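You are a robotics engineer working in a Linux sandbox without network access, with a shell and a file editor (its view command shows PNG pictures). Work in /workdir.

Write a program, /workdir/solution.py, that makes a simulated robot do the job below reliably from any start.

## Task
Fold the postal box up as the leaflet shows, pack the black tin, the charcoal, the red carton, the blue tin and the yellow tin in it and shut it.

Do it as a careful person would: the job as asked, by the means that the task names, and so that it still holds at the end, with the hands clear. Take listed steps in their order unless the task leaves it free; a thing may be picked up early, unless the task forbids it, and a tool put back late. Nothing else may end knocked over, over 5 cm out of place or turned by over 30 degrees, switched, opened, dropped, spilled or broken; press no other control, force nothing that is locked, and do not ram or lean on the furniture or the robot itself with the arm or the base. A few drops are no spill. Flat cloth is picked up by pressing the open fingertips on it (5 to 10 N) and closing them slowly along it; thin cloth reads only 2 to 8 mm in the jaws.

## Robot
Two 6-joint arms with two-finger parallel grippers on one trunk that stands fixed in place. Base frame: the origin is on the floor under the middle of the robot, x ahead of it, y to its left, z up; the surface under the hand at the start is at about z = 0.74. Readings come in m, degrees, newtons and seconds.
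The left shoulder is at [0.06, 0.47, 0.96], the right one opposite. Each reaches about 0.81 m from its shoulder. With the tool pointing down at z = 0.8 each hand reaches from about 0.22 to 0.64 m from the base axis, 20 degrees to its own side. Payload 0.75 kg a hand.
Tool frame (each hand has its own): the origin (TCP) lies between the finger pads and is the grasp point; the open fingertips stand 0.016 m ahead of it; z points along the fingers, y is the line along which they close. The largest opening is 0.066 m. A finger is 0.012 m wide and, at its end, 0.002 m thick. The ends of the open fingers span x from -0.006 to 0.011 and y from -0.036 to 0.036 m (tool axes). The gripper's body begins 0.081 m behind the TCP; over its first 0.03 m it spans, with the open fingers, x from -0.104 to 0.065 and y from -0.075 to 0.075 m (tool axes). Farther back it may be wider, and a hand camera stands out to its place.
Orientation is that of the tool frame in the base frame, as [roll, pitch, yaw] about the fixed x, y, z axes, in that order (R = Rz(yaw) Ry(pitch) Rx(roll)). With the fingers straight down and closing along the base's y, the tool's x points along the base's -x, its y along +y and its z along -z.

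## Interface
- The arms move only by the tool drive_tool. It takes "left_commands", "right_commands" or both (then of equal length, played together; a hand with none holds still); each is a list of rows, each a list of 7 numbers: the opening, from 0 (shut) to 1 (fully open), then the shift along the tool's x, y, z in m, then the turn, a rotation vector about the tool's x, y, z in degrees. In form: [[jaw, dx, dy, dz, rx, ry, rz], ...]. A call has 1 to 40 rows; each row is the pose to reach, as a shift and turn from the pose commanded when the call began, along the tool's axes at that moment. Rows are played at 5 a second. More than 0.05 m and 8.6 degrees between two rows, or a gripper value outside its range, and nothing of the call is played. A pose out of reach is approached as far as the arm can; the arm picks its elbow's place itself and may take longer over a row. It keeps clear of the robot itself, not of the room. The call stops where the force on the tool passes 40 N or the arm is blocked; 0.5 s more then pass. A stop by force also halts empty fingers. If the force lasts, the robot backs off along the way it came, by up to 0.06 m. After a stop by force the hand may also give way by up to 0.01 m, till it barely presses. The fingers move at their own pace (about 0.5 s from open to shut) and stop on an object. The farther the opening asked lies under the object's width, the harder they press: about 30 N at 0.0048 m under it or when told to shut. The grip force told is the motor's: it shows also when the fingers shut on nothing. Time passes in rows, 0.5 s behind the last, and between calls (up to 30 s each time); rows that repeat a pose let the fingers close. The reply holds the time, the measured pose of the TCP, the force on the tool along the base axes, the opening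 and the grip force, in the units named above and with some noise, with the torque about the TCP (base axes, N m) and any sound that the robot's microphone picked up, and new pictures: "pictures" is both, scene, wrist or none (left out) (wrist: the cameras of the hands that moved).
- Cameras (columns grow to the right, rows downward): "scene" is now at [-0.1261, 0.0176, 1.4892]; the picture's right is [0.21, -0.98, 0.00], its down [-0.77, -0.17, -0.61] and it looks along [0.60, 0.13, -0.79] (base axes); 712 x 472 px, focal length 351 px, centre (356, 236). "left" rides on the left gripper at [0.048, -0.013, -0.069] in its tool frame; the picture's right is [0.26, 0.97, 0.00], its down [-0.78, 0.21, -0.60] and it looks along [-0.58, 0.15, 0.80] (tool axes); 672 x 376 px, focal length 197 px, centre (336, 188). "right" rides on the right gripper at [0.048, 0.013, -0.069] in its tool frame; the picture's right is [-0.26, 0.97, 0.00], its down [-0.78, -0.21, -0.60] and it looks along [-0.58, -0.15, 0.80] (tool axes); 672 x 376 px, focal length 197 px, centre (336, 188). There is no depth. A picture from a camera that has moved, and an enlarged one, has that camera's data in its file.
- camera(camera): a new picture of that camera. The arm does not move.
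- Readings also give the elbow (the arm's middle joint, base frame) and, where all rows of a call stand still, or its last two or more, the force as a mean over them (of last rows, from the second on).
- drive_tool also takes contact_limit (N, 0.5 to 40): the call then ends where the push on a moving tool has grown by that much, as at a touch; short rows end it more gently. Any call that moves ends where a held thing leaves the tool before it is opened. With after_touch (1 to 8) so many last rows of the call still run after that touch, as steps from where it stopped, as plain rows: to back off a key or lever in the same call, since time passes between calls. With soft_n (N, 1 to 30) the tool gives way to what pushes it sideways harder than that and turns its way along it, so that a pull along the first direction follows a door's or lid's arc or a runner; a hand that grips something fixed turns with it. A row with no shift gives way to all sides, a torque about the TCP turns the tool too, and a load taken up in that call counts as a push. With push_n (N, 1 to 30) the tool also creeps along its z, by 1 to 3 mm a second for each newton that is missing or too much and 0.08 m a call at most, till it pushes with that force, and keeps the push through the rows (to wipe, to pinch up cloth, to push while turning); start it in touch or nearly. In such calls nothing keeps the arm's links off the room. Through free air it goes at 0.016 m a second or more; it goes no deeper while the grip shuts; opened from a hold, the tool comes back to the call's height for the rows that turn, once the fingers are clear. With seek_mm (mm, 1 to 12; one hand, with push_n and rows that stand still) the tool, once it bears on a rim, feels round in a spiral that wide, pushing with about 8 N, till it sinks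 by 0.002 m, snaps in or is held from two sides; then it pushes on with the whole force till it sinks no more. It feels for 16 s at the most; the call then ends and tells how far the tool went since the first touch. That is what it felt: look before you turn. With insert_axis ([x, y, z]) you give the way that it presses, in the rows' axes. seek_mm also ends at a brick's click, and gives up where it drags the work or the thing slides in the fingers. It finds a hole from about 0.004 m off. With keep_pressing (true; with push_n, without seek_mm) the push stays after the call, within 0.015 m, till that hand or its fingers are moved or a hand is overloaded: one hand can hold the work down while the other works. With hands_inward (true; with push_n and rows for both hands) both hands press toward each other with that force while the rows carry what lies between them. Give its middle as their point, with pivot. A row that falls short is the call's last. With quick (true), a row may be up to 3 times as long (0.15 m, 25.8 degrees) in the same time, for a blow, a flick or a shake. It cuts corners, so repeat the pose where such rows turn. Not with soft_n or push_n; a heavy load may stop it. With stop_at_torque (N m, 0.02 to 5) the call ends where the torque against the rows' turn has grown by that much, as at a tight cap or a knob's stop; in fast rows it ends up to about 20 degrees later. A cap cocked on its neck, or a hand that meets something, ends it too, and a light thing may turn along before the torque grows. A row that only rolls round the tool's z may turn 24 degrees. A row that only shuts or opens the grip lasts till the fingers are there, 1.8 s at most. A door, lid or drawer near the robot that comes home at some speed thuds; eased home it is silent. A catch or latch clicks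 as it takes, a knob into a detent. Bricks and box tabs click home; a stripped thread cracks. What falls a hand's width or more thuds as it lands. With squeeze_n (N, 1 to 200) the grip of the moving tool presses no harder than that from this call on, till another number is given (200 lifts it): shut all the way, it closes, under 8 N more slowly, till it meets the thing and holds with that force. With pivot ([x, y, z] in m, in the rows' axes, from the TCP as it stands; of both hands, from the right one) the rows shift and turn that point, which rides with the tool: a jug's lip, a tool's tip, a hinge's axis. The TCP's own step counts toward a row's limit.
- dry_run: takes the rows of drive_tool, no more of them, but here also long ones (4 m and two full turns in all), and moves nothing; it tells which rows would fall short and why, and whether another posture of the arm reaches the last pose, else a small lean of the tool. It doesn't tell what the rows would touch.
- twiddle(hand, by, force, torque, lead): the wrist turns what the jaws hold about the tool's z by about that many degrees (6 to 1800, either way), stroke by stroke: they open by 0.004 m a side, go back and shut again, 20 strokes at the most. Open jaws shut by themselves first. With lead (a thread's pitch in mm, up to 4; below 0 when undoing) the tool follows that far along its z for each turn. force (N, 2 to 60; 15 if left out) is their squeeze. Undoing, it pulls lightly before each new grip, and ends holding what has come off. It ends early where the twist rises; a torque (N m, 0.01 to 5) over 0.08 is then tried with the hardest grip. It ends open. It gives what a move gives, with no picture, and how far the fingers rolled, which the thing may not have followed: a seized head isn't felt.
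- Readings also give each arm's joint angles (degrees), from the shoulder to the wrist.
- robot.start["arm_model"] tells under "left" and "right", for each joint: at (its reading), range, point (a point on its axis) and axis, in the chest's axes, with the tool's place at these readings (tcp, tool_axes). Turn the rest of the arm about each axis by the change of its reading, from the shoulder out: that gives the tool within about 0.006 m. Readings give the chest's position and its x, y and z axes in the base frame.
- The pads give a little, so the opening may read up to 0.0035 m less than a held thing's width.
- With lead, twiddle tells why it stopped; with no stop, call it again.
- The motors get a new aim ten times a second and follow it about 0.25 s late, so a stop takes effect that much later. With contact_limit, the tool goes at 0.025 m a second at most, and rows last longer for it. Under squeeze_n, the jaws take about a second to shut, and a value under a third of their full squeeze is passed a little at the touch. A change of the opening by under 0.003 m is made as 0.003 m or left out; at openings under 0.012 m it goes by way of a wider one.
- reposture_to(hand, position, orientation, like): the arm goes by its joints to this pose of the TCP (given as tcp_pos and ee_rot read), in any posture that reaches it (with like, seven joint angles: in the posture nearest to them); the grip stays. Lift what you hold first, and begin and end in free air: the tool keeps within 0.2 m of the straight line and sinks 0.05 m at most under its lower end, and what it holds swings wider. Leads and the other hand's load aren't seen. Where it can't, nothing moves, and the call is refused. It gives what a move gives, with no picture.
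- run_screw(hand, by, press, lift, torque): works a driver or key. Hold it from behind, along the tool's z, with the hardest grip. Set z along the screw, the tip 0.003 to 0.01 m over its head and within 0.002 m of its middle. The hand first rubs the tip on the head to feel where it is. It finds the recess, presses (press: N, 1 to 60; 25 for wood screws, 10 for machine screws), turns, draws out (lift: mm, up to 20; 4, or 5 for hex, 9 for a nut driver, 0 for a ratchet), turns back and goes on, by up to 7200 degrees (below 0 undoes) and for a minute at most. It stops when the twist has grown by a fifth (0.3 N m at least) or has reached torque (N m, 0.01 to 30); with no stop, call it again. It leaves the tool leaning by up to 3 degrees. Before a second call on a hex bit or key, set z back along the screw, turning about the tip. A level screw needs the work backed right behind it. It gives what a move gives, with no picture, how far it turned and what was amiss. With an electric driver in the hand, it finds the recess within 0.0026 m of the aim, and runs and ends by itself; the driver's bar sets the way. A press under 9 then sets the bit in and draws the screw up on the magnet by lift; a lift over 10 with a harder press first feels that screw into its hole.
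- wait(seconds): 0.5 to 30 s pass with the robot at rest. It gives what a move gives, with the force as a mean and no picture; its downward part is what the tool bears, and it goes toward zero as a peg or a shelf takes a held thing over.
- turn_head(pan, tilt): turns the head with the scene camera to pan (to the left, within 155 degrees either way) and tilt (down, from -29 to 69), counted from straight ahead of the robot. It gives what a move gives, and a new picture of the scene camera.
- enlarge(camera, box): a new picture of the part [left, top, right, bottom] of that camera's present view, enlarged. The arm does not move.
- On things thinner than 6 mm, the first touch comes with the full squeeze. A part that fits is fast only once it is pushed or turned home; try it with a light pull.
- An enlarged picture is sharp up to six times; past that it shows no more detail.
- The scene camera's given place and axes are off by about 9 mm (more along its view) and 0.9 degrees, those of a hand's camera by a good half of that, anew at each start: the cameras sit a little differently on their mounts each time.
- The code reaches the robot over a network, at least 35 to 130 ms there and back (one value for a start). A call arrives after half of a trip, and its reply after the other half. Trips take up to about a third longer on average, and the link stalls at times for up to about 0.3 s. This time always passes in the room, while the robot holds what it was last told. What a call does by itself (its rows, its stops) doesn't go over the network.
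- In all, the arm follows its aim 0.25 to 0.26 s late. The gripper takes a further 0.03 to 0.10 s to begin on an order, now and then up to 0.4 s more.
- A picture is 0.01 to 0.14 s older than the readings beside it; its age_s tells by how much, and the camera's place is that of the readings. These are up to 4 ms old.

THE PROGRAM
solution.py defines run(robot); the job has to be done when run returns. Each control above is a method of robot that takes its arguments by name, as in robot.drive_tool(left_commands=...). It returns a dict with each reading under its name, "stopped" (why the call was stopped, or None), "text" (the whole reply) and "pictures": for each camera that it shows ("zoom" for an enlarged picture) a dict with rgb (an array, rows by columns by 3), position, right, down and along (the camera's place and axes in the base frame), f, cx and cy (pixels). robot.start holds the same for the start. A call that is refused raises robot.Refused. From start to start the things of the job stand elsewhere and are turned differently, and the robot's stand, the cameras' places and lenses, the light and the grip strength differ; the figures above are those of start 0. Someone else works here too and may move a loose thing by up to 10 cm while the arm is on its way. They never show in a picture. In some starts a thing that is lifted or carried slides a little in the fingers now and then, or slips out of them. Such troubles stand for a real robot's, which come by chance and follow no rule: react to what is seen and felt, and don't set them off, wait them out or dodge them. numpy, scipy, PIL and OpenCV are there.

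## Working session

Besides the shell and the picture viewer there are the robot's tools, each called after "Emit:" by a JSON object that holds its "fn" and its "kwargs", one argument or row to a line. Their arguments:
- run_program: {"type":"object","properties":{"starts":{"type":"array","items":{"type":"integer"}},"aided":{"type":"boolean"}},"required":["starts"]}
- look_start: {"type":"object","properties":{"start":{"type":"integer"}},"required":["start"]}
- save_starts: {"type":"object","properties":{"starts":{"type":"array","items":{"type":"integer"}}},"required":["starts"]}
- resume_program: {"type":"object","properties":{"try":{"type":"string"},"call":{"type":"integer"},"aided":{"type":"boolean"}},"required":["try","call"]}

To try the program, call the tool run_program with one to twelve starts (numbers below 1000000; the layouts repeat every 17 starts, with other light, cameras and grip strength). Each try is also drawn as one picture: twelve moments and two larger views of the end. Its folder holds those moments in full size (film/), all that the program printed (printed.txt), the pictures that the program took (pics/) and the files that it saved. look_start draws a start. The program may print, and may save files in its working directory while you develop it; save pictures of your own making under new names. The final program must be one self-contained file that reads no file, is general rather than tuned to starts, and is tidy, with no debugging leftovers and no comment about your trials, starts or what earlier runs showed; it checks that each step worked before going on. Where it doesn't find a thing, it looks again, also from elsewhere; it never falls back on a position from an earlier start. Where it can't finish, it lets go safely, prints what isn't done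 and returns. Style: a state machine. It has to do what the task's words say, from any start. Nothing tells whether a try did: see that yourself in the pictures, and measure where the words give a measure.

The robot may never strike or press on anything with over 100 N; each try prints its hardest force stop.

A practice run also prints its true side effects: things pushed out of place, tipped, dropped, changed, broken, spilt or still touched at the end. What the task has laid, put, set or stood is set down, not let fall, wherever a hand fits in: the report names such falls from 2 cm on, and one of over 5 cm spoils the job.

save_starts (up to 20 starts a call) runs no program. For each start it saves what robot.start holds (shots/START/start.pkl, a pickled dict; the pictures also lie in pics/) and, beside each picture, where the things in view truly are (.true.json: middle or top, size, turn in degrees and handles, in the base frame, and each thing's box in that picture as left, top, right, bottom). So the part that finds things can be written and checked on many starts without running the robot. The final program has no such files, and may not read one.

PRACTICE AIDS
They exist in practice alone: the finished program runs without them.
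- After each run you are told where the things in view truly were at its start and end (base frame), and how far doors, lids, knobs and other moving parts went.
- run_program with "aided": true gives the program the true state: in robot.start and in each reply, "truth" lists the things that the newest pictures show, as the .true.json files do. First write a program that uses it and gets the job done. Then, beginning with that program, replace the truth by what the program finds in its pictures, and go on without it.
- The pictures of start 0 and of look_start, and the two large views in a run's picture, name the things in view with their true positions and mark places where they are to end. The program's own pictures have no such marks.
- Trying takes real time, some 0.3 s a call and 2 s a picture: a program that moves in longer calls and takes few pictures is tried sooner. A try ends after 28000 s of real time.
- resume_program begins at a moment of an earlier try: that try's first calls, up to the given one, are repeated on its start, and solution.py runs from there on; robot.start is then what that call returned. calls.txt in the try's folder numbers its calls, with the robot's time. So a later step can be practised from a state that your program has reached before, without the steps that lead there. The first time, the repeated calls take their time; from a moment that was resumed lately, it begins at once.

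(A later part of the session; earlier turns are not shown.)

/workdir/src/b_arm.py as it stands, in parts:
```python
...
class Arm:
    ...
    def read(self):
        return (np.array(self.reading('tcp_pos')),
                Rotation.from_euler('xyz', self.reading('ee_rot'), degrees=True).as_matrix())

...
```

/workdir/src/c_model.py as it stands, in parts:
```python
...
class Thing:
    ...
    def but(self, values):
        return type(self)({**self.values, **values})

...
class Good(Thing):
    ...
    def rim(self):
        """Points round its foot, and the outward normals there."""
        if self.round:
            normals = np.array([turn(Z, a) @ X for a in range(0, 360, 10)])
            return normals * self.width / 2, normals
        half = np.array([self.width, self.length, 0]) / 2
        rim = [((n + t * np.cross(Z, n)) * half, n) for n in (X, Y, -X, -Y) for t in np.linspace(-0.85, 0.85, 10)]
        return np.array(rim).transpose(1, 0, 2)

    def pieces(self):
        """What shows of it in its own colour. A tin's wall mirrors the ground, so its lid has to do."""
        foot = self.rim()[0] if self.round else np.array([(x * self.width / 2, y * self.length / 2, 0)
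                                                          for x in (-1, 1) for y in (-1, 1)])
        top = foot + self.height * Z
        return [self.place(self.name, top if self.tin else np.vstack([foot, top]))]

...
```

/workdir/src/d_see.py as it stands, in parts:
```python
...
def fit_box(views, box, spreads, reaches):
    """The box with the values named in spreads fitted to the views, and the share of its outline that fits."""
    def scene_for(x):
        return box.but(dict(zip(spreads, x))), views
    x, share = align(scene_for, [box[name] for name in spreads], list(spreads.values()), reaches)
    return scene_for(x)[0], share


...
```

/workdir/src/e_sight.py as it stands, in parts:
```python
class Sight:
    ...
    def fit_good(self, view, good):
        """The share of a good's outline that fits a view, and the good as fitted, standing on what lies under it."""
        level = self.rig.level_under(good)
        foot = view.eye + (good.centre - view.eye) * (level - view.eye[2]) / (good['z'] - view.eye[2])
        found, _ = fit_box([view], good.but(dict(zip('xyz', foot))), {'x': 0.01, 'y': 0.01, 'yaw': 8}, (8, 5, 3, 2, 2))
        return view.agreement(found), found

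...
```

```bash
cd /workdir && cat src/j_pack.py src/k_shut.py src/l_move.py
```

```text
# ------------------------------------------------------------------- packing
# The left hand grips each good across its width and sets it down in its place, where the wings and the flap pass it.

CARRY_LEVEL = TABLE + 0.057
RELEASE = 0.006
WALLS = [name for name in PANELS if name != 'floor']
SLOT_SHIFTS = (0, 0), (-0.004, 0), (0.004, 0), (0, -0.004), (-0.008, 0), (0.008, 0)
LEANS = 0, -6, -12, -17, 8
ROUND_GRIPS = (0, 0), (8, 0), (14, 0), (19, 0)
LONG_GRIPS = (0, 0), (10, 0), (20, 0), (26, 0.006), (30, 0.01), (30, 0.018), (35, 0.01), (25, 0.024), (35, 0.02)

# How the hand stands at a good: pitched along it, shifted from its middle, leaning across it, and open wider by the gap.
Grip = namedtuple('Grip', 'good flip pitch offset lean gap')


def hand_wires(opening):
    """Points close together on the edges of the fingers and of the hand, in the tool's frame."""
    h = np.arange(0, 0.09, 0.003)
    fingers = [TIP + np.column_stack([a * (0.006 + 0.3 * h), b * (opening / 2 + thick), -h])
               for a in (-1, 1) for b in (-1, 1) for thick in (0.09 * h, np.minimum(0.002 + 0.47 * h, 0.037))]
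    return np.vstack(fingers + [np.linspace(p, (0, 0, -0.085), 24) for p in HAND_BODY[:len(HAND_CORNERS) + 2]])


def grip_ways(grip):
    """The open fingers over a good and round it."""
    good = grip.good
    opening = min(OPEN, good.width + grip.gap)
    height = 0.003 + 0.006 * sin(grip.pitch) + 0.4 * opening * abs(sin(grip.lean))
    low = tip_way(good(0, -grip.offset, height), tool_axes(good.x, grip.lean, grip.pitch), opening)._replace(picking=True)
    return [shifted(low, max(0.02, CARRY_LEVEL - good['z']) * Z), low]


def hand_fits(rig, box, goods, grip):
    """Whether the hand gets into this grip without touching the box or these goods."""
    ways = grip_ways(grip)
    if rig.left.strain(ways[::-1], grip.flip) > 0:
        return False
    points = ways[-1].p + hand_wires(ways[-1].opening) @ (ways[-1].R @ grip.flip).T
    return all(good.distance(points).min() > 0.0015 for good in goods) and box.distance(points, WALLS).min() > 0.0015


def slot_of(box, name, shift=(0, 0), heading=0):
    x, y, z = box(*np.add(GOODS[name].slot, shift), CARD)
    return Good({'name': name, 'x': x, 'y': y, 'z': z, 'yaw': box['yaw'] + heading})


def in_place(box, good):
    """Whether a good lies on the floor, near its place and clear of the walls."""
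    x, y, _ = box.local(good.pieces()[0]).T
    return (np.linalg.norm(good.centre - slot_of(box, good.name).centre) < 0.014
            and np.abs(x).max() < 0.084 and -0.066 < y.min() and y.max() < 0.078)


def carried(good, box, goal):
    """A good as it lies once the box, with what is in it, has been moved to the goal."""
    if not box.holds(good):
        return good
    x, y, z = goal(*box.local(good.centre))
    return good.but({'x': x, 'y': y, 'z': z, 'yaw': good['yaw'] + goal['yaw'] - box['yaw']})


def ways_to_take(rig, good):
    """The grips with which a good can be picked up where it lies, the plainest first."""
    others, takes = [other for other in rig.goods.values() if other is not good], []
    yaws = (180, 200, 160, 220, 135, 250, 110) if good.round else [90 + (good['yaw'] - 90) % 180 + a for a in (0, 180)]
    for lean, (pitch, offset), flip in itertools.product(LEANS, ROUND_GRIPS if good.round else LONG_GRIPS, FLIPS):
        grips = (Grip(good.but({'yaw': yaw}), flip, pitch, offset, lean, gap)
                 for gap in (0.02, 0.012, 0.006) if gap * abs(lean) < 0.21 for yaw in yaws)
        takes += itertools.islice((grip for grip in grips if hand_fits(rig, rig.box, others, grip)), 1)
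    if not takes:
        raise Setback(f'the {good.name} is out of reach')
    return takes


def plan_good(takes, rig, box):
    """How to take a good and how to set it down."""
    name = takes[0].good.name
    others = [carried(other, rig.box, box) for other in rig.goods.values() if other.name != name]
    headings = (0, 15, 30, -15, -30) if takes[0].good.round else (0,)
    for shift, take, more, heading in itertools.product(SLOT_SHIFTS, takes, (0, -5), headings):
        put = take._replace(good=slot_of(box, name, shift, heading), lean=take.lean + more, gap=RELEASE)
        if hand_fits(rig, box, others, put) and rig.left.strain([grip_ways(take)[0], grip_ways(put)[0]], take.flip) <= 0:
            return take, put
    raise Setback(f'the place of the {name} is out of reach')


def hover_over(rig, take):
    """Bring the hand near a good, but not between it and the head's camera."""
    above = grip_ways(take)[0]
    ways = [shifted(above, shift) for shift in (0.045 * Z + 0.04 * Y, 0.02 * Z)]
    rig.left.jump(next((way for way in ways if rig.left.strain([way, above], take.flip) <= 0), above), flip=take.flip)


def pack_good(rig, take, put):
    arm, good = rig.left, take.good
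    above, low = grip_ways(take)
    arm.move(arm.way._replace(opening=low.opening), above, above, shifted(low, 0.012 * Z), step=0.02)
    arm.move(low, low, step=0.005)
    show(arm, 'down')
    if arm.here.p[2] - low.p[2] > 0.006:
        raise Setback(f'a finger came down on the {good.name}')
    arm.grip(0, 5)
    show(arm, 'gripped')
    if not 0.014 < arm.opening < good.width + 0.008:
        raise Setback(f'the fingers missed the {good.name}')
    held = arm.opening
    over, down = (way._replace(opening=0) for way in grip_ways(put))
    try:
        arm.move(above._replace(opening=0), over, over, step=0.02, carrying=True)
        show(arm, 'over')
        if arm.opening < held - 0.004:
            raise Setback(f'the {good.name} slipped from the fingers')
        arm.move(shifted(down, 0.012 * Z), step=0.012, carrying=True)
        arm.move(shifted(down, -0.002 * Z), shifted(down, -0.002 * Z), step=0.004, carrying=True)
        show(arm, 'set')
    except Setback:
        if arm.opening < held - 0.004:
            rig.trail = [{arm: [shifted(arm.here, (CARRY_LEVEL + 0.03 - arm.tip()[2]) * Z), arm.here]}]
        raise
    arm.move(down)
    arm.grip(held + RELEASE + 0.002)
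    arm.shift(0.02 * Z, step=0.007)
    arm.move(over._replace(opening=arm.way.opening))


# ------------------------------------------------------------------ shutting
# The right hand pushes the lid over, then bears on it with one finger and backs the box with the other,
# while a finger of the left hand pushes the flap in behind the front wall.

def on_lid(box, x, along, lid, back=90):
    """A spot on the outside of the lid, and the lid's inward normal."""
    lidded = box.but({'back': back, 'lid': lid})
    return lidded.on('lid', x, LID_Y + along, -CARD / 2), lidded.frame('lid')[0][:, 2]


def swing_ways(box, x, pitch):
    """The shut fingers swing the lid up and forward, and open."""
    ways = []
    for back, lid, along, lean, opening, force in (
            (box['back'] - 14, box['lid'], 0.07, 62, 0, 0), (box['back'], box['lid'], 0.07, 62, 0, 0),
            (62, 15, 0.07, 60, 0, 1.5), (78, 19, 0.068, 57, 0, 2.5), (90, 25, 0.065, 52, 0, 4),
            (90, 38, 0.061, 44, 0, 5), (90, 43, 0.059, 38, OPEN, 5)):
        spot, normal = on_lid(box, x, along, lid, back)
        ways.append(tip_way(spot, tool_axes(-box.y, lean, pitch), opening, 1, force * normal))
    return [shifted(ways[0], 0.05 * box.y), *ways]


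def clamp_way(box, x, pitch, lid, force=5, backing=0):
    """The front finger on the lid and the other one behind the back wall."""
    spot, normal = on_lid(box, x, 0.058, lid)
    lean = math.degrees(math.acos((box(0, HALF_Y + 0.0025) - spot) @ box.y / OPEN))
    return tip_way(spot, tool_axes(-box.y, lean, pitch), OPEN, 1, force * normal - backing * box.y)


def flap_way(box, heading, lid, flap, force=0):
    tucked = box.but({'back': 90, 'lid': lid, 'flap': flap})
    return tip_way(tucked.on('flap', 0, FLAP_Y + 0.027, -CARD / 2), tool_axes(turn(Z, heading) @ box.y, 50), 0, 0,
                   force * tucked.frame('flap')[0][:, 2])


def stop_ways(box, heading):
    """The shut fingers in front of the front wall, to keep the box from sliding."""
    low = tip_way(box(0, -HALF_Y - 0.003, 0.028), tool_axes(turn(Z, heading) @ box.y, 50), 0)
    return [shifted(low, -0.04 * box.y + 0.04 * Z), shifted(low, -0.03 * box.y), low]


def plan_shut(rig, box):
    left, right = rig.left, rig.right
    for heading, left_flip in itertools.product((0, 12, 24), FLIPS):
        pushing = stop_ways(box, heading) + [flap_way(box, heading, 70, a, 7) for a in (30, 106)]
        if left.strain(pushing, left_flip, NOBODY) <= 0:
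            beside = left.body_along(pushing[-1:], left_flip)
            for x, pitch, flip in itertools.product((0, -0.04, 0.03), (0, 10, -10, 16), FLIPS):
                ways = swing_ways(box, x, pitch) + [clamp_way(box, x, pitch, a, 12) for a in (52, 70, 90)]
                if right.strain(ways, flip, beside) <= 0:
                    return heading, left_flip, x, pitch, flip
    raise Setback('the lid is out of reach')


def shut_lid(rig, heading, left_flip, x, pitch, flip):
    left, right, box = rig.left, rig.right, rig.box
    stop, swing = stop_ways(box, heading), swing_ways(box, x, pitch)

    def clamp(*a):
        return clamp_way(box, x, pitch, *a)

    def push(*a):
        return flap_way(box, heading, *a)

    left.jump(stop[0], flip=left_flip)
    left.move(stop[0], *stop, step=0.015)
    right.jump(swing[0], flip=flip)
    right.move(swing[0], swing[0], *swing[:-1], step=0.012)
    show(right, 'swung')
    right.move(swing[-1], swing[-1], twist=0.7)
    show(right, 'opened')
    right.move(*[clamp(a) for a in steps(48, 70, 2)], clamp(70))
    show(right, 'clamped')
    left.move(stop[1], shifted(push(70, 30), -0.03 * box.y - 0.02 * Z), shifted(push(70, 30), -0.01 * box.y), push(70, 30), step=0.015)
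    show(left, 'before')
    shares = np.linspace(0, 1, 8)
    rig.follow({left: [push(70, a) for a in (40, 50, 58)] + [push(70, 62 + 44 * k, 7 * k) for k in (*shares, 1, 1)],
                right: [clamp(70)] * 3 + [clamp(70, 5 + 2 * k, 5 * k) for k in shares]})
    show(left, 'pushed'); show(right, 'pushed', False)
    rig.follow({left: [push(min(a, 77), 106 - 0.6 * (a - 70), 7) for a in steps(70, 81, 1)],
                right: [clamp(a, 7 + 0.4 * (a - 70), 5) for a in (*steps(70, 81, 1), 81, 81)]})
    show(left, 'in'); show(right, 'in', False)
    rig.follow({left: [shifted(left.way._replace(wrench=NO_WRENCH), k * (0.4 * Z - box.y)) for k in (0.003, 0.012, 0.03, 0.05)],
                right: [clamp(81, 11, b) for b in (2, 0)]})
    show(right, 'left gone')
    right.move(*[clamp(a, 12) for a in steps(81, 88, 1.5)])
    rig.call('wait', seconds=7)
    show(right, 'down')
    right.move(clamp(90, 0), shifted(clamp(90, 0), 0.006 * Z + 0.006 * box.y), shifted(clamp(90, 0), 0.07 * Z + 0.04 * box.y), step=0.015)


# ------------------------------------------------------------ moving the box
# Each fold is within the arms' reach only at some places, so the right hand slides the box there first.

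PLACES = np.array(list(itertools.product(np.arange(0.33, 0.5, 0.0125), np.arange(-0.3, 0, 0.008), range(150, 211, 6))))

# Where a step is best done; how near the box may come to other things there, and how far it may overhang the table.
Place = namedtuple('Place', 'x y yaw margin overhang', defaults=[0.008, 0.004])


def overhang(rig, box):
    return rig.table.edge - box.place('floor', PANELS['floor'].outline)[:, 0].min()


def slide(box, goal):
    """The box at small steps on its way to another place."""
    change = {'x': goal['x'] - box['x'], 'y': goal['y'] - box['y'], 'yaw': wrap(goal['yaw'] - box['yaw'])}
    size = max(math.hypot(change['x'], change['y']) / 0.01, abs(change['yaw']) / 3, 1)
    return [box.but({name: box[name] + t * d for name, d in change.items()}) for t in steps(0, 1, 1 / size)]


def drag_way(box, y, force=0):
    return tip_way(box(0, y, CARD), tool_axes(box.y), 0, force=-force * Z)


def carry_by_side(rig, goal, *grasp):
    arm, box = rig.right, rig.box
    take_side(arm, box, *grasp, [hold_way(goal, *grasp)])
    arm.move(*[hold_way(b, *grasp) for b in slide(box, goal)])
    leave_side(arm)


def carry_by_ear(rig, goal, s, pitch):
    arm, box = rig.right, rig.box
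    ways = [wrench_way(b, s, pitch, box['side', s]) for b in slide(box, goal)]
    take_ear(arm, box, s, pitch, ways[-1:])
    arm.move(*ways)
    leave_ear(arm)


def drag(rig, goal, y):
    """Slide the blank, without turning it, under the tips of the shut fingers."""
    arm, box = rig.right, rig.box
    anchor(arm, [shifted(drag_way(box, y), h * Z) for h in (0.07, 0.009)] + [drag_way(box, y, 9)], None)
    arm.move(*[shifted(arm.way, b.centre - box.centre) for b in slide(box, goal)])
    lift_anchor(arm)


def plan_move(rig, box, goal):
    """The way to move the box, and its arguments: by a standing side, by a raised ear, or by the floor."""
    ends = box, goal
    for s, y, pitch in itertools.product((NEAR, FAR), (0.03, -0.03), (0, 15, 30)):
        if box['side', s] > 70 and rig.right.can([hold_way(b, s, y, pitch, rise=h) for b in ends for h in (0, 0.065)]):
            return carry_by_side, s, y, pitch
    for s, pitch in itertools.product((NEAR, FAR), WRENCH_PITCHES):
        if (box['side', s] < 42 and box['ear', s, BACK] > 15
                and rig.right.can([way for b in ends for way in wrench_ways(b, s, pitch)[:2]])):
            return carry_by_ear, s, pitch
    for y in (0.04, 0.0) if abs(wrap(goal['yaw'] - box['yaw'])) < 0.1 and box['front'] < 30 else ():
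        if rig.right.can([shifted(drag_way(b, y, 9), h * Z) for b in ends for h in (0, 0.07)]):
            return drag, y
    raise Setback('the box offers no hold')


def choose_place(rig, liked, plan):
    """The free place nearest to the liked one at which a plan can be made, and how to get the box there."""
    box = rig.box
    outline = box.local(np.vstack([box.place(name, rim[0][::2]) for name, rim in RIMS.items()]))

    def room(b):
        return min(rig.gap(b.place('floor', outline)) - liked.margin, liked.overhang - overhang(rig, b))

    def works(b):
        with suppress(Setback):
            return plan(rig, b)

    turnable = any(box['side', s] > 70 or box['side', s] < 42 and box['ear', s, BACK] > 15 for s in (NEAR, FAR))
    places = PLACES if turnable else np.unique(PLACES * (1, 1, 0) + (0, 0, box['yaw'] % 360), axis=0)
    places = places[np.argsort(np.linalg.norm((places - liked[:3]) / (0.01, 0.015, 4), axis=1))]
    least, fallback, tried = min(-0.004, room(box) - 0.002), None, 0
    for goal in (box.but(dict(zip(('x', 'y', 'yaw'), place))) for place in places):
        if room(goal) < 0:
            continue
        tried += 1
        if tried > (60 if fallback else 1200):
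            break
        if works(goal) and min(map(room, slide(box, goal))) >= least:
            with suppress(Setback):
                move = goal, *plan_move(rig, box, goal)
                fallback = fallback or move
                if all(works(goal.but({'x': goal['x'] + dx, 'y': goal['y'] + dy}))
                       for dx, dy in ((0.005, -0.004), (-0.005, 0.004), (0.004, 0.005), (-0.004, -0.005))):
                    return move
    if fallback is None:
        raise Setback('there is no room for the next fold')
    return fallback
```

```bash
cd /workdir && cat src/z_run.py dev/dbg.py dev/full.py dev/mk.py dev/v3.py dev/v4.py dev/lg.sh dev/simall.sh
```

```text
# ------------------------------------------------------------------- the job

# A step of the leaflet: `plan` fits it to a place of the box, or fails; `act` carries the plan out. `place` is where
# it is best done, `outcomes` what it may leave behind, and `loose` the creases to be measured after it.
Step = namedtuple('Step', 'name plan act place outcomes loose')
SWEPT = {'front': 51, 'top': 51, 'inner': 7}
TUCKED = {'front': 90, 'top': 90, 'inner': 90}
TRIES = 5


def side_step(box, s):
    """Each of a side's steps wants a place that will do for the ones after it, while there is a hold to move it by."""
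    side, ear, name = ('side', s), ('ear', s, BACK), 'near side' if s == NEAR else 'far side'
    place = Place(0.445, -0.175, 184) if s == NEAR else Place(0.375, -0.185, 165)

    def wrench(rig, box):
        plan_side(s, rig, box.but({side: 28}))
        plan_side(s, rig, box.but({side: 55}))
        return plan_wrench(s, rig, box)

    def lift(rig, box):
        if box['side', -s] > 70:
            wrench(rig, box.but({ear: 28}))
        return plan_lift(s, rig, box)

    if box[side] > 42:
        return Step(f'fold the {name} up', partial(plan_side, s), fold_side, place, [{side: 89, ear: -8, ('ear', s, FRONT): -15}],
                    {side: (30, 110), ear: (-30, 60)})
    if box[side] > 18:
        return Step(f'raise the {name}', partial(plan_side, s), fold_side, place, [{side: 55}],
                    {side: (18, 80), ear: (-5, 60)})
    if box[ear] > 15:
        return Step(f'bend the {name}', wrench, wrench_side, place, [{side: 29}], {side: (0, 40), ear: (0, 60)})
    return Step(f'lift the back ear of the {name}', lift, lift_ear, place, [{ear: 28}], {ear: (0, 60)})


def ear_step(s, t):
    name = f'fold in the {"near" if s == NEAR else "far"} {"back" if t == BACK else "front"} ear'
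    return Step(name, partial(plan_ear, s, t), fold_ear, Place(0.372, -0.195, 180), [{('ear', s, t): 0.585 * EAR_TWIST[t]}],
                {('ear', s, t): (-30, 110)})


def wing_step(s):
    return Step(f'fold in the {"near" if s == NEAR else "far"} wing', partial(plan_wing, s), twist,
                Place(0.395, -0.125, 180) if s == NEAR else Place(0.38, -0.12, 162), [{('wing', s): 91}],
                {'back': (20, 90), ('wing', s): (0, 110)})


SWEEP_STEP = Step('fold the front wall up', plan_sweep, sweep_front, Place(0.39, -0.16, 180), [SWEPT],
                  {'front': (0, 75), 'top': (0, 75)})
TUCK_STEP = Step('fold the inner wall down', plan_tuck, tuck_front, Place(0.39, -0.105, 178),
                 [TUCKED, {'front': 55, 'top': 55, 'inner': 55}], {})
SEAT_STEP = Step('press the tabs home', plan_seat, seat_front, Place(0.39, -0.12, 180), [{}], {})
RAISE_STEP = Step('fold the back wall up', plan_raise, raise_lid, Place(0.395, -0.125, 180), [{'back': 44, 'lid': 10}],
                  {'back': (0, 90), 'lid': (0, 40)})
FLAP_STEP = Step('fold the flap in', plan_flap, twist, Place(0.39, -0.12, 172), [{'flap': 65}],
                 {'back': (20, 90), 'flap': (0, 110)})
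SHUT_STEP = Step('shut the lid', plan_shut, shut_lid, Place(0.385, -0.1, 182), [{'back': 89, 'lid': 91, 'flap': 87}],
                 {'back': (35, 92), 'lid': (0, 96)})
PACKING_PLACE = Place(0.355, -0.04, 186, margin=0.002, overhang=0.024)


class Job:
    """The state machine. Each state is a method that returns the next one; a Setback leads to `recover`."""

    def __init__(self, robot):
        self.rig = Rig(robot)
        self.sight = Sight(self.rig)
        self.tries, self.seatings = Counter(), 0
        self.step, self.guesses, self.loose = None, [], {}
        self.fallback = 'find_box'

    def run(self, state='find_box'):
        while state:
            try:
                state = getattr(self, state)()
            except Setback as setback:
                print(f'setback: {setback}')
                self.tries['setbacks'] += 1
                state = 'give_up' if state == 'recover' and self.tries['setbacks'] > 40 else 'recover'

    def attempt(self, what, most=TRIES):
        """Count a try; false once there have been too many."""
        self.tries[what] += 1
        return self.tries[what] <= most

    def park(self):
        self.rig.right.park()
        self.rig.left.park()

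    def next_fold(self):
        """The leaflet's first step that the box still lacks before it can be packed."""
        rig, box = self.rig, self.rig.box
        flat = [s for s in (NEAR, FAR) if box['side', s] < 70]
        if flat:
            begun = [s for s in flat if box['side', s] > 18 or box['ear', s, BACK] > 15]
            ready = [s for s in flat if self.plan_for(side_step(box, s))]
            return side_step(box, (begun or ready or flat)[0])
        if box['front'] < 30:
            for s, t in itertools.product((NEAR, FAR), (BACK, FRONT)):
                if box['ear', s, t] < 65:
                    return ear_step(s, t)
            return SWEEP_STEP
        if box['inner'] < 80:
            return TUCK_STEP
        if self.seatings == 0:
            return SEAT_STEP
        if box['back'] < 28:
            return RAISE_STEP
        for s in (NEAR, FAR):
            if box['wing', s] < 75:
                return wing_step(s)
        if box['flap'] < 45:
            return FLAP_STEP
        return SEAT_STEP if self.seatings == 1 else None

    def plan_for(self, step):
        with suppress(Setback):
            if overhang(self.rig, self.rig.box) < step.place.overhang + 0.008:
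                return step.plan(self.rig, self.rig.box)

    def unpacked(self):
        return [name for name, good in self.rig.goods.items() if not in_place(self.rig.box, good)]

    def is_shut(self):
        return self.rig.box['back'] + self.rig.box['lid'] > 172

    # The states.

    def find_box(self):
        if not self.attempt('find the box'):
            return 'give_up'
        self.park()
        self.sight.find_blank()
        self.sight.map_table()
        return 'measure_arms'

    def measure_arms(self):
        self.sight.calibrate(self.rig.right, 14)
        self.sight.survey([self.rig.box], {})
        self.sight.calibrate(self.rig.left, 12)
        self.sight.survey([self.rig.box], {})
        self.sight.map_table()
        self.fallback, self.guesses = 'look', [self.rig.box]
        return 'decide'

    def look(self):
        if not self.attempt(('look', self.step and self.step.name), 4 * TRIES):
            return 'give_up'
        self.park()
        self.guesses, self.loose = [self.sight.survey(self.guesses, self.loose)], {}
        return 'decide'

    def decide(self):
        if self.is_shut():
            return None
        self.step = self.next_fold()
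        if self.step is None:
            return 'check_goods'
        return 'fold'

    def fold(self):
        step, box = self.step, self.rig.box
        plan = self.plan_for(step)
        if plan is None:
            return 'move_box'
        if not self.attempt(step.name):
            return 'give_up'
        self.guesses, self.loose = [box, *map(box.but, step.outcomes)], step.loose
        step.act(self.rig, *plan)
        self.guesses = self.guesses[1:] + self.guesses[:1]
        self.seatings += step is SEAT_STEP
        return 'look'

    def move_box(self):
        if not self.attempt(('move', self.step.name), 3):
            return 'give_up'
        rig = self.rig
        goal, move, *how = choose_place(rig, self.step.place, self.step.plan)
        self.guesses = [goal, rig.box]
        move(rig, goal, *how)
        rig.goods = {name: carried(good, rig.box, goal) for name, good in rig.goods.items()}
        return 'look'

    def check_goods(self):
        """Find the goods afresh, and go on with the first that is not in its place."""
        for good in list(self.rig.goods.values()):
            self.sight.find_good(good)
        names = self.unpacked()
        if not names:
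            self.step = SHUT_STEP
            return 'fold'
        self.step = Step(f'pack the {names[0]}', None, pack_good, PACKING_PLACE, [], {})
        takes = ways_to_take(self.rig, self.rig.goods[names[0]])
        self.step = self.step._replace(plan=partial(plan_good, takes))
        return 'move_box' if self.attempt('bring the box to the goods', 1) else 'pack'

    def pack(self):
        plan = self.plan_for(self.step)
        if plan is None:
            return 'move_box'
        if not self.attempt(self.step.name, 2 * TRIES):
            return 'give_up'
        hover_over(self.rig, plan[0])
        good = plan[0].good
        seen = self.sight.read_good(self.sight.view_round(good.centre, 0.08), good, 0.1)
        if (seen is None or np.linalg.norm(seen.centre - good.centre) > 0.004) and self.attempt(('see', good.name), 1):
            raise Setback(f'the {good.name} is not where it was')
        pack_good(self.rig, *plan)
        self.rig.goods[good.name] = plan[1].good
        return 'look'

    def recover(self):
        self.rig.back_out()
        return self.fallback

    def give_up(self):
        for arm in (self.rig.right, self.rig.left):
            with suppress(Setback):
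                arm.park()
        print(f'not done: could not {self.step.name if self.step else "find the box and measure the arms"}, '
              'nor do what comes after it')


def run(robot):
    Job(robot).run()
import pickle,base64,zlib,time,builtins
np.set_printoptions(precision=4, suppress=True, linewidth=200)
ANG={}; VERBOSE=set(); CUR=['']
_log=[]
def log(*a):
    with open('log.txt','a') as f: builtins.print(*a,file=f)
def print(*a): log(*a)
def say(*a): log(*a); builtins.print(*a)
def short(n):
    return n if isinstance(n,str) else n[0]+('N' if n[1]>0 else 'F')+('' if len(n)<3 else 'b' if n[2]>0 else 'f')
TN={'front wall':'front','wall top':'top','inner wall':'inner','back wall':'back','lid':'lid','lid flap':'flap'}
for _s,_w in ((1,'right'),(-1,'left')):
    TN.update({f'{_w} side':('side',_s),f'{_w} front ear':('ear',_s,-1),f'{_w} back ear':('ear',_s,1),f'{_w} lid wing':('wing',_s)})
def _note(self,name,reply):
    self.calls=getattr(self,'calls',0)+1
    for l in reply['text'].split('\n'):
        if l and not l.startswith(('clock','left_','right_','chest','head pan','left joints allow','right joints allow','stops so far','taken')) and 'of its own' not in l: log(f'   [{self.calls}] TEXT',l[:200])
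    if 'truth' in reply and reply.get('pictures'):
        T=reply['truth']; T=T['things'] if isinstance(T,dict) else T; self.T={t['name']:t for t in T}
Rig.note=_note
def told(rig,tag,est=None):
    out=[]; T=getattr(rig,'T',{})
    if 'postal box' in T:
        t=T['postal box']; out.append(f"true {t['centre'][:2]} {t['yaw']:.0f}"+(f" TILT {t['tilt']} z {t['centre'][2]}" if t['tilt'] else ''))
    if est is not None: out.append(f"est {est.centre[:2].round(3)} {wrap(est['yaw']):.1f}")
    now={TN[n[11:]]:t['now'] for n,t in T.items() if n[11:] in TN and 'now' in t}
    for n in PANELS:
        changed=n in now and abs(now[n]-ANG.get(n,0))>0.9; e=est[n] if est is not None else None
        if changed: ANG[n]=now[n]
        if changed or (e is not None and abs(e-ANG.get(('e',n),0))>1.5): out.append(f"{short(n)}={now.get(n,'')}"+(f"/{e:.0f}" if e is not None else '')); ANG['e',n]=e if e is not None else ANG.get(('e',n),0)
    log(f"[{rig.calls}] {tag} t={rig.readings['clock']}",', '.join(out))
_survey=Sight.survey
def survey(self,*a):
    b=_survey(self,*a); told(self.rig,'  survey',b); return b
Sight.survey=survey
_find_good=Sight.find_good
def find_good(self,good):
    g=_find_good(self,good); rig=self.rig; t=getattr(rig,'T',{}).get(g.name)
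    log(f"   {g.name} {'in box '+str((rig.box.local(g.centre)*1000).round()) if rig.box.holds(g) else g.centre.round(3)} yaw {wrap(g['yaw']-rig.box['yaw']*rig.box.holds(g)):.0f}",
        '' if t is None else f"err {((g.centre-t['centre'])*1000).round(1)} {(g['yaw']-t['yaw']+45)%90-45:.0f} tilt {t['tilt']}")
    return g
Sight.find_good=find_good
def plain(v):
    if isinstance(v,(Box,Good)): return ('@'+type(v).__name__,v.values)
    if isinstance(v,Way): return ('@Way',tuple(v))
    if isinstance(v,Table): return ('@Table',v.__dict__)
    if isinstance(v,Step): return None
    if isinstance(v,Counter): return ('@Counter',dict(v))
    if type(v) is dict: return {k:plain(x) for k,x in v.items()}
    if type(v) is list: return [plain(x) for x in v]
    return v
def rich(v):
    if type(v) is tuple and len(v)==2 and isinstance(v[0],str) and v[0][0]=='@':
        if v[0]=='@Table': t=Table.__new__(Table); t.__dict__.update(v[1]); t.height=np.where(t.height<0.05,Table.LOW,t.height); return t
        return Way(*v[1]) if v[0]=='@Way' else {'@Box':Box,'@Good':Good,'@Counter':Counter}[v[0]](v[1])
    if type(v) is dict: return {k:rich(x) for k,x in v.items()}
    if type(v) is list: return [rich(x) for x in v]
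    return v
def _plain(o,skip): return {k:plain(v) for k,v in o.__dict__.items() if k not in skip}
def checkpoint(job,tag):
    rig=job.rig; w=job.sight.whole
    d=dict(job=_plain(job,('rig','sight')),rig=_plain(rig,('robot','left','right','readings','T','trail')),left=_plain(rig.left,('rig',)),right=_plain(rig.right,('rig',)),
           readings={k:v for k,v in rig.readings.items() if k not in('pictures','truth','text')},pose=job.sight.pose,grey=job.sight.grey,whole=None if w is None else (w.eye,w.R,w.f,w.middle,w.rgb.shape),ANG=ANG)
    pickle.dump(d,open(f'ck_{rig.calls:04d}_{tag}.pkl','wb'))
def restore(job,d):
    rig=job.rig
    for o,k in ((job,'job'),(rig,'rig'),(rig.left,'left'),(rig.right,'right')): o.__dict__.update(rich(d[k]))
    rig.readings=d['readings']; job.sight.pose=d['pose']; job.sight.grey=d['grey']; ANG.update(d['ANG'])
    w=job.sight.whole=View.__new__(View); w.eye,w.R,w.f,w.middle,shape=d['whole']; w.rgb=np.zeros(shape,np.float32)
class _Start:
    def __init__(s,robot,d): s.r=robot; s.start=d['readings']
    def __getattr__(s,k): return getattr(s.r,k)
def begin(robot):
    if not RESUME: return Job(robot)
    d=pickle.loads(zlib.decompress(base64.b64decode(RESUME))); job=Job(_Start(robot,d)); restore(job,d); return job
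def truth(rig,tag='',*names):
    rig.call('enlarge',camera='scene',box=[150,100,600,400]); T=getattr(rig,'T',{})
    got={TN[k[11:]]:t['now'] for k,t in T.items() if k[11:] in TN and 'now' in t}; t=T.get('postal box')
    log(f'   [{rig.calls}] TRUE',tag,f"{t['centre']} {t['yaw']:.0f} tilt {t['tilt']}" if t else '',' '.join(f"{short(n)}={a}" for n,a in got.items() if abs(a)>1.5 or n in names))
    return got
def show(arm,tag='',T=True):
    h=arm.here; log('    ',tag,arm.hand[0],'err',np.round((h.p-arm.way.p)*1000,1),np.round(to_rotvec(h.R@arm.way.R.T),1),'F',arm.reading('contact_force'),'w',arm.opening,arm.reading('gripper_force'))
    if T and any(v in CUR[0] for v in VERBOSE): truth(arm.rig)
class Halt(Exception): pass
def watched(job,stop=None,most=99):
    """log each state, checkpoint before each decision; stop before the step whose name holds `stop`"""
    job.bad=[]
    def wrapped(name):
        fn=getattr(Job,name)
        def state(self):
            step=self.step.name if self.step and name in ('fold','move_box','pack') else ''
            if step: CUR[0]=step if name!='move_box' else 'move'
            if stop and stop in step: raise Halt(step)
            if name=='decide': checkpoint(self,'decide')
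            t0=time.process_time()
            if step or name in ('recover','give_up'): log(f'[{getattr(self.rig,"calls",0)}] == {name} {step}')
            try: return fn(self)
            except Setback as e:
                import traceback
                BAD.append(f'{name} {step}: {str(e)[:70]}'); log('   SETBACK',e,[f'{f.name}:{f.lineno}' for f in traceback.extract_tb(e.__traceback__)[-4:]])
                if len(BAD)>most: raise Halt('too many setbacks')
                raise
            finally:
                if time.process_time()-t0>6: log(f'   cpu {time.process_time()-t0:.0f}s in {name}')
        return state
    for name in STATES: setattr(job,name,partial(wrapped(name),job))
    return job
BAD=[]; STATES='find_box measure_arms look decide fold move_box check_goods pack recover give_up'.split()
def drive(robot,stop=None,most=99,first=None):
    import traceback
    job=watched(begin(robot),stop,most); d=job.__dict__
    global _plain
    old=_plain
    _plain=lambda o,skip: old(o,(*skip,*STATES,'bad'))
    try: job.run(first or ('decide' if RESUME else 'find_box'))
    except Halt as e: say('halted',e)
    except Exception as e: say('FAILED',repr(e)[:300],[f'{f.name}:{f.lineno}' for f in traceback.extract_tb(e.__traceback__)[-6:]])
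    say(f"calls {job.rig.calls} t={job.rig.readings['clock']:.0f} last: {job.step and job.step.name}; again:",{k:v for k,v in job.tries.items() if v>1 and k[0]!='look'})
    for b in BAD[:8]: builtins.print('  ',b)
    return job
def guarded(fn):
    def run(robot):
        import traceback
        try: fn(robot)
        except Exception as e:
            say('FAILED',repr(e)[:300],[f'{f.name}:{f.lineno}' for f in traceback.extract_tb(e.__traceback__)[-5:]])
    return run
def run(robot): drive(robot,most=6)
#!/usr/bin/env python3
"""mk.py final | mk.py main.py [try checkpoint-substring [index]]: build solution.py"""
import sys,glob,base64,zlib,py_compile,re
src=''.join(open(f).read() for f in sorted(glob.glob('/workdir/src/*.py')))
if sys.argv[1]=='final':
    out=''.join(l for l in src.splitlines(True) if not l.lstrip().startswith('show(') and '# dev' not in l)
else:
    blob=''
    if len(sys.argv)>2:
        f=sorted(glob.glob(f'/workdir/runs/{sys.argv[2]}*/ck_*{sys.argv[3]}*.pkl'))[int(sys.argv[4]) if len(sys.argv)>4 else -1]
        blob=base64.b64encode(zlib.compress(open(f,'rb').read())).decode(); print('resume',f.split('/')[-2],'call',int(f.split('ck_')[1][:4]),f.split('/')[-1])
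    out=src+'\n'+open('/workdir/dev/dbg.py').read()+f'RESUME={blob!r}\n'+open('/workdir/'+sys.argv[1]).read()
open('/workdir/solution.py','w').write(out)
py_compile.compile('/workdir/solution.py',doraise=True)
# replay the goods' pictures of a run: every picture that lists a good in its view, from a perturbed guess
exec(open('/workdir/dev/h1.py').read())
import re
def centre_of(v): return v.on_level(np.array([v.rgb.shape[1]/2,v.rgb.shape[0]/2]),BOARD)
for run in sys.argv[1:]:
    n=len(glob.glob(f'/workdir/runs/{run}/ck_*decide*')); job=load(run,'decide',0); s=job.sight; first=dict(job.rig.goods)
    pics=sorted(glob.glob(f'/workdir/runs/{run}/pics/*zoom.png'))
    # the map picture: the zoom after the last wide one
    wides=sorted(glob.glob(f'/workdir/runs/{run}/pics/*scene.png')); w=[f for f in wides if int(f.split('/')[-1][:3])<135][-1]; k=int(w.split('/')[-1][:3])+1
    v=View(loadpic(f'/workdir/runs/{run}/pics/{k:03d}_zoom.png'),s.grey,*s.pose); job.rig.table=None
    out=[]
    for name,g in first.items():
        print=lambda *a:out.append(str(a[-1]))
        f=s.read_good(v,Good({'name':name,'x':first['black tin']['x'],'y':first['black tin']['y'],'z':BOARD,'yaw':180}),0.35)
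        out.append('NONE' if f is None else f"{((f.centre-g.centre)[:2]*1000).round(1)}{(f['yaw']-g['yaw']+90)%180-90:.0f} |")
    _p(run,' '.join(out))
exec(open('/workdir/dev/h1.py').read())
ims=[]
def crop(v,g,found,k=5):
    m=v.looking_for(g.kind.colour); im=(255*(v.rgb.clip(0,255)/255.)**0.6).astype(np.float32); w=copy.copy(v); w.rgb=im
    big=draw(w,found,k); c=cv2.findContours(cv2.resize(m.mask,None,fx=k,fy=k,interpolation=cv2.INTER_NEAREST).astype(np.uint8),cv2.RETR_LIST,cv2.CHAIN_APPROX_NONE)[0]; cv2.drawContours(big,c,-1,(255,255,0),1)
    u,vv=(v.project(g(0,0,0.01))*k).astype(int); return big[max(0,vv-130):vv+130,max(0,u-175):u+175]
for run in sys.argv[2:]:
    job=load(run,'decide',0); s=job.sight; first=dict(job.rig.goods)
    wides=sorted(glob.glob(f'/workdir/runs/{run}/pics/*scene.png')); w=[f for f in wides if int(f.split('/')[-1][:3])<135][-1]; k=int(w.split('/')[-1][:3])+1
    v=View(loadpic(f'/workdir/runs/{run}/pics/{k:03d}_zoom.png'),s.grey,*s.pose); job.rig.table=None
    for name in sys.argv[1].split(','):
        g=first[name]; f=s.fit_good(v.looking_for(g.kind.colour),g)
        _p(run,name,round(f[0],2),((f[1].centre-g.centre)[:2]*1000).round(1),round(f[1]['yaw']-g['yaw'],1)); ims.append(crop(v,g,f[1]))
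sheet(ims,4)
#!/bin/bash
d=$(ls -d /workdir/runs/${1:-}* | tail -1); echo $d
sed -E 's/ (earNb|earFb|earNf|earFf|sideN|sideF)=8[0-9.]+//g; s/ +/ /g' $d/log.txt | cut -c1-${2:-170}
cd /workdir; A=(${@:-0 1 2 4 5 6 7 8 9 10 11 12 13 14 15 16}); printf "%s\n" "${A[@]}" | timeout 560 xargs -P2 -n1 python3 dev/sim.py 2>&1 | sort -n | sed -E 's/<side /</g; s/ 0s>/>/g; s/0\././g; s/(lbeo[nf]s|b[nf]s|r[nf]s) //g'
```

```bash
cd /workdir && python3 - <<'E'
import re
p='src/c_model.py'; s=open(p).read()
s=s.replace('''        """What shows of it in its own colour. A tin's wall mirrors the ground, so its lid has to do."""''','''        """What shows of it in its own colour. The black tin's wall mirrors the ground, so its lid has to do."""''')
s=s.replace("top if self.tin else np.vstack([foot, top]))]","top if self.tin and not self.round else np.vstack([foot, top]))]")
s=s.replace("""        if self.round:
            points, normals, facing = (values[facing < 0.3] for values in (points, normals, facing))""","""        if self.tin:
            points, normals, facing = (values[facing < 0.3] for values in (points, normals, facing))""")
open(p,'w').write(s)
p='src/e_sight.py'; s=open(p).read()
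s=s.replace("""        found, _ = fit_box([view], good.but(dict(zip('xyz', foot))), {'x': 0.01, 'y': 0.01, 'yaw': 8}, (8, 5, 3, 2, 2))
""","""        found = good.but(dict(zip('xyz', foot)))
        for reaches in (8, 5, 3), (5, 3, 2, 2):
            found, _ = fit_box([view], found, {'x': 0.01, 'y': 0.01, 'yaw': 12}, reaches)
""")
open(p,'w').write(s)
E
cat dev/h1.py dev/fake.py | head -120; ls runs | tail -22; python3 dev/v3.py $(ls runs | grep -E '^(077|082|083)')
```

```text
exec(open('/workdir/dev/fake.py').read())
def draw(view,box,k=1):
    im=cv2.resize(view.rgb.clip(0,255).astype(np.uint8),None,fx=k,fy=k,interpolation=cv2.INTER_CUBIC)[:,:,::-1].copy()
    for u,v in view.outline(box,box.edges(view.eye)):
        if abs(u)<5000 and abs(v)<5000: cv2.circle(im,(int((u+0.5)*k*16-8),int((v+0.5)*k*16-8)),20,(0,0,255),-1,cv2.LINE_AA,4)
    return im
def sheet(ims,cols=2,path='/tmp/a.png'):
    h=max(i.shape[0] for i in ims); w=max(i.shape[1] for i in ims); rows=(len(ims)+cols-1)//cols; W=np.zeros((h*rows,w*cols,3),np.uint8)
    for i,m in enumerate(ims): W[i//cols*h:i//cols*h+m.shape[0],i%cols*w:i%cols*w+m.shape[1]]=m
    cv2.imwrite(path,W)
def desc(b): return f"{b.centre[:2].round(3)} {b['yaw']:.1f} "+' '.join(f"{short(n)}={b[n]:.0f}" for n in PANELS if abs(b[n])>1)
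def why(arm,ways,flip,beside=None):
    q=None; out=[]
    beside = arm.other.body(arm.other.joints) if beside is None else beside
    for i,way in enumerate(ways):
        last,q=q,arm.joints_for(way,None,flip); aim=q+arm.load_of(q,way); p,R=forward(arm.hand,q); x,_,z=(p+HAND_POINTS@R.T).T
        d={'lo%d'%(JOINT_RANGE[:,0]-aim).argmax():(JOINT_RANGE[:,0]-aim).max(),'hi%d'%(aim-JOINT_RANGE[:,1]).argmax():(aim-JOINT_RANGE[:,1]).max(),'straight':STRAIGHT_WRIST-least_bend(q if last is None else last,q),
           'jump':0 if last is None else np.abs(q-last)[[3,5]].max()-190,'plate':1000*np.minimum(PLATE_EDGE-x,PLATE_TOP-z).max(),'lee':-1000*arm.rig.leeway(way,flip),'apart':1000*(APART-cdist(arm.body(q),beside).min())}
        out+=[(k,round(v,1),i) for k,v in d.items() if v>0]
    best={}
    for k,v,i in out:
        if v>best.get(k,(0,))[0]: best[k]=(v,i)
    return ' '.join(f'{k}={v:.0f}@{i}' for k,(v,i) in best.items()) or 'ok'
import glob,pickle,time,json,sys
from PIL import Image
for f in sorted(glob.glob('/workdir/src/*.py')): exec(compile(open(f).read(),f,'exec'))
_p=print
RESUME=''; exec(open('/workdir/dev/dbg.py').read()); print=_p
np.set_printoptions(precision=3, suppress=True, linewidth=200)
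def load(run,tag='',i=-1):
    d=pickle.load(open(sorted(glob.glob(f'/workdir/runs/{run}*/ck_*{tag}*.pkl'))[i],'rb'))
    job=Job(_Start(None,d)); restore(job,d); return job
def loadpic(f):
    d=json.load(open(f[:-4]+'.json')); d['rgb']=np.array(Image.open(f).convert('RGB')); return d
def things(s,cam='scene'):
    T=json.load(open(f'/workdir/shots/{s}/pics/000_{cam}.true.json')); T=T['things'] if isinstance(T,dict) else T
    return {t['name']:t for t in T}
def fake_job(s):
    """a job at start s as after calibration, from the truth"""
    d=pickle.load(open(sorted(glob.glob('/workdir/runs/069_start25/ck_*cal*.pkl'))[-1],'rb'))
    job=Job(_Start(None,d)); rig=job.rig; T=things(s); t=T['postal box']
    for a in (rig.left,rig.right): a.errors=np.zeros(18); a.errors[11]=-0.011
    rig.box=Box({'x':t['centre'][0],'y':t['centre'][1],'yaw':t['yaw']})
    p=loadpic(f'/workdir/shots/{s}/pics/000_scene.png'); w=fit_camera(View(p,table_colour(p)),rig.box,(15,10,6,4,3,2))
    for n in GOODS:
        for cam in ('scene','left','right'):
            if n in things(s,cam): t=things(s,cam)[n]; break
        rig.goods[n]=Good({'name':n,'x':t['centre'][0],'y':t['centre'][1],'z':BOARD,'yaw':t['yaw']+(90 if t['size'][0]>t['size'][1]+.005 else 0)})
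    m=cv2.morphologyEx((w.smooth.max(axis=2)<75).astype(np.uint8),cv2.MORPH_CLOSE,np.ones((11,11),np.uint8)); m=cv2.dilate(m,np.ones((9,9),np.uint8))
    P=w.on_level(np.dstack(np.indices(m.shape)[::-1]),TABLE); by=np.mean([g['y'] for g in rig.goods.values()])
    w.smooth[(m>0)&(P[...,0]>0.4)&(P[...,0]<0.6)&(P[...,1]<by-0.085)&(P[...,1]>by-0.62)]=128; w.smooth=cv2.medianBlur(w.smooth,3)
    rig.table=Table(w,rig.box,rig.goods.values()); job.wide=w
    return job
UP={('side',1):84,('side',-1):84}; EARS={**UP,**{('ear',s,t):84 for s in (1,-1) for t in (1,-1)}}
TRAY={**EARS,**TUCKED}; OPENBOX={**TRAY,'back':44,'lid':10,('wing',1):91,('wing',-1):91,'flap':65}
def fmap(title,fn,vals={},yaws=(160,180,200),xs=np.arange(0.34,0.481,0.02),ys=(-0.06,-0.10,-0.14,-0.18,-0.22,-0.26,-0.30)):
    print(title,' x=',xs.round(2),yaws); t0=time.time()
    for y in ys:
        row=[]
        for yaw in yaws:
            r=''
            for x in xs:
                try: k=fn(Box({'x':x,'y':y,'yaw':yaw,**vals})); r+=k if isinstance(k,str) else '#'
                except Setback as e: r+='.' if 'reach' in str(e) else '-'
            row.append(r)
        print('  y=%.2f'%y,'   '.join(row))
    print('  %.0f ms each'%((time.time()-t0)*1000/len(ys)/len(xs)/len(yaws)))
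070_start3
071_start14
072_start14
073_start14
074_start14
075_start14
076_start14
077_start34
077_start35
077_start38
077_start42
078_start34
079_start34
080_start34
081_start34
082_start34
082_start35
082_start38
083_start34
083_start35
083_start38
084_start34
077_start34 [-4.1 -2.4]-0 | [0.   0.87] [0.1 0. ]0 | [0.   0.89] [ 0.  -1.4]-3 | [0.   0.12 0.12 0.  ] NONE [0.   0.72] [-0. -0.]-0 |
077_start35 [-4.7 -2.4]-0 | [0.   0.89] [-0. -0.]-0 | [0.   0.88] [-0.3 -0. ]-1 | [0.   0.81] [ 0.4 -0.9]0 | [0.05 0.81] [-0. -0.]0 |
077_start38 [-4.5 -1.4]-0 | [0.   0.88] [-0.3 -0. ]3 | [0.   0.87] [-0.6  0. ]-1 | [0.   0.81] [-0.  0.]0 | [0.   0.78] [-0.  0.]0 |
077_start42 [-4.6  0.9]1 | [0.   0.89] [-0. -0.]-0 | [0.   0.89] [ 1.7 -0.8]-5 | [0.   0.81] [ 0. -0.]0 | [0.   0.81] [0. 0.]0 |
082_start34 [-4.1 -2.3]-0 | [0.   0.87] [0. 0.]0 | [0.   0.89] [ 0.1 -1.4]-3 | [0.   0.15 0.   0.  ] NONE [0.   0.71] [-0. -0.]-0 |
082_start35 [-4.9 -0.6]-0 | [0.   0.87] [-0.  -2.1]-0 | [0.   0.87] [ 0. -0.]-0 | [0.   0.81] [ 0.4 -0.9]0 | [0.08 0.81] [-0.  0.]0 |
082_start38 [-4.4 -2.1]-0 | [0.   0.86] [-0.4  0.1]3 | [0.   0.89] [0. 0.]-0 | [0.   0.81] [-0.  0.]0 | [0.   0.79] [0. 0.]0 |
083_start34 [-4.4 -0.8]0 | [0.   0.89] [ 0.7 -0.1]1 | [0.   0.89] [ 0.2 -0. ]-2 | [0.   0.81] [-0.  -0.1]0 | [0.   0.71] [ 0. -0.]-0 |
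083_start35 [-4.9 -0.6]-0 | [0.   0.87] [-0.  -1.9]-0 | [0.   0.89] [0.1 1.8]-0 | [0.   0.81] [ 0.2 -0.5]0 | [0.09 0.81] [-0. -0.]0 |
083_start38 [-4.5 -1.4]-0 | [0.   0.88] [-0. -0.]-0 | [0.   0.88] [-0.6  0. ]-1 | [0.   0.81] [-0.  0.]0 | [0.   0.78] [-0.  0.]0 |
```

```bash
cd /workdir && for r in 077_start42 083_start35 083_start38; do echo $r; grep -E ' err \[.*tilt' runs/$r/log.txt | head -5; done; python3 dev/v4.py 'black tin,blue tin' 077_start34 083_start35 083_start38 077_start42
```

```text
077_start42
   black tin [0.596 0.049 0.748] yaw -173 err [ -3.3  -7.6 -10. ] -0 tilt 0
   charcoal [0.52  0.051 0.748] yaw 179 err [ -3.8  -6.2 -10. ] -0 tilt 0
   red carton [0.457 0.051 0.748] yaw 171 err [-2.1 -6.6 -9. ] -2 tilt 0
   blue tin [0.392 0.087 0.748] yaw -180 err [ -2.4  -7.2 -10. ] 0 tilt 0
   yellow tin [0.361 0.018 0.748] yaw -180 err [ -2.9  -5.6 -10. ] 0 tilt 0
083_start35
   black tin [0.521 0.176 0.748] yaw -173 err [ -4.1 -11.8 -10. ] 0 tilt 0
   charcoal [0.444 0.176 0.748] yaw 180 err [ -6.3 -10.9 -10. ] -0 tilt 0
   red carton [0.38  0.176 0.748] yaw 175 err [ -4.7 -10.9  -9. ] 2 tilt 0
   blue tin [0.315 0.211 0.748] yaw -180 err [ -5.  -10.6 -10. ] 0 tilt 0
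   yellow tin [0.283 0.147 0.748] yaw -180 err [ -4.7  -9.2 -10. ] -1 tilt 0
083_start38
   blue tin [0.351 0.142 0.748] yaw -180 err [-14.1   5.  -10. ] -3 tilt 0
   black tin [0.559 0.109 0.748] yaw -169 err [-11.6  -0.7 -10. ] 1 tilt 0
   charcoal [0.485 0.105 0.748] yaw -176 err [-11.4  -0.8 -10. ] 2 tilt 0
   red carton [0.42  0.102 0.748] yaw 177 err [-10.5  -1.2  -9. ] 1 tilt 0
   blue tin [0.353 0.134 0.748] yaw -180 err [-11.7  -2.9 -10. ] -3 tilt 0
077_start34 black tin 0.77 [-4.4 -0.9] 0.2
077_start34 blue tin 0.81 [-0.7 -0.4] 0.1
083_start35 black tin 0.84 [-4.9 -0.6] -0.1
083_start35 blue tin 0.81 [ 0.3 -0.7] 0.1
083_start38 black tin 0.86 [-4.5 -1.4] -0.1
083_start38 blue tin 0.81 [-0.  0.] 0.0
077_start42 black tin 0.86 [-4.4 -0.6] 0.5
077_start42 blue tin 0.81 [ 0. -0.] 0.1
```

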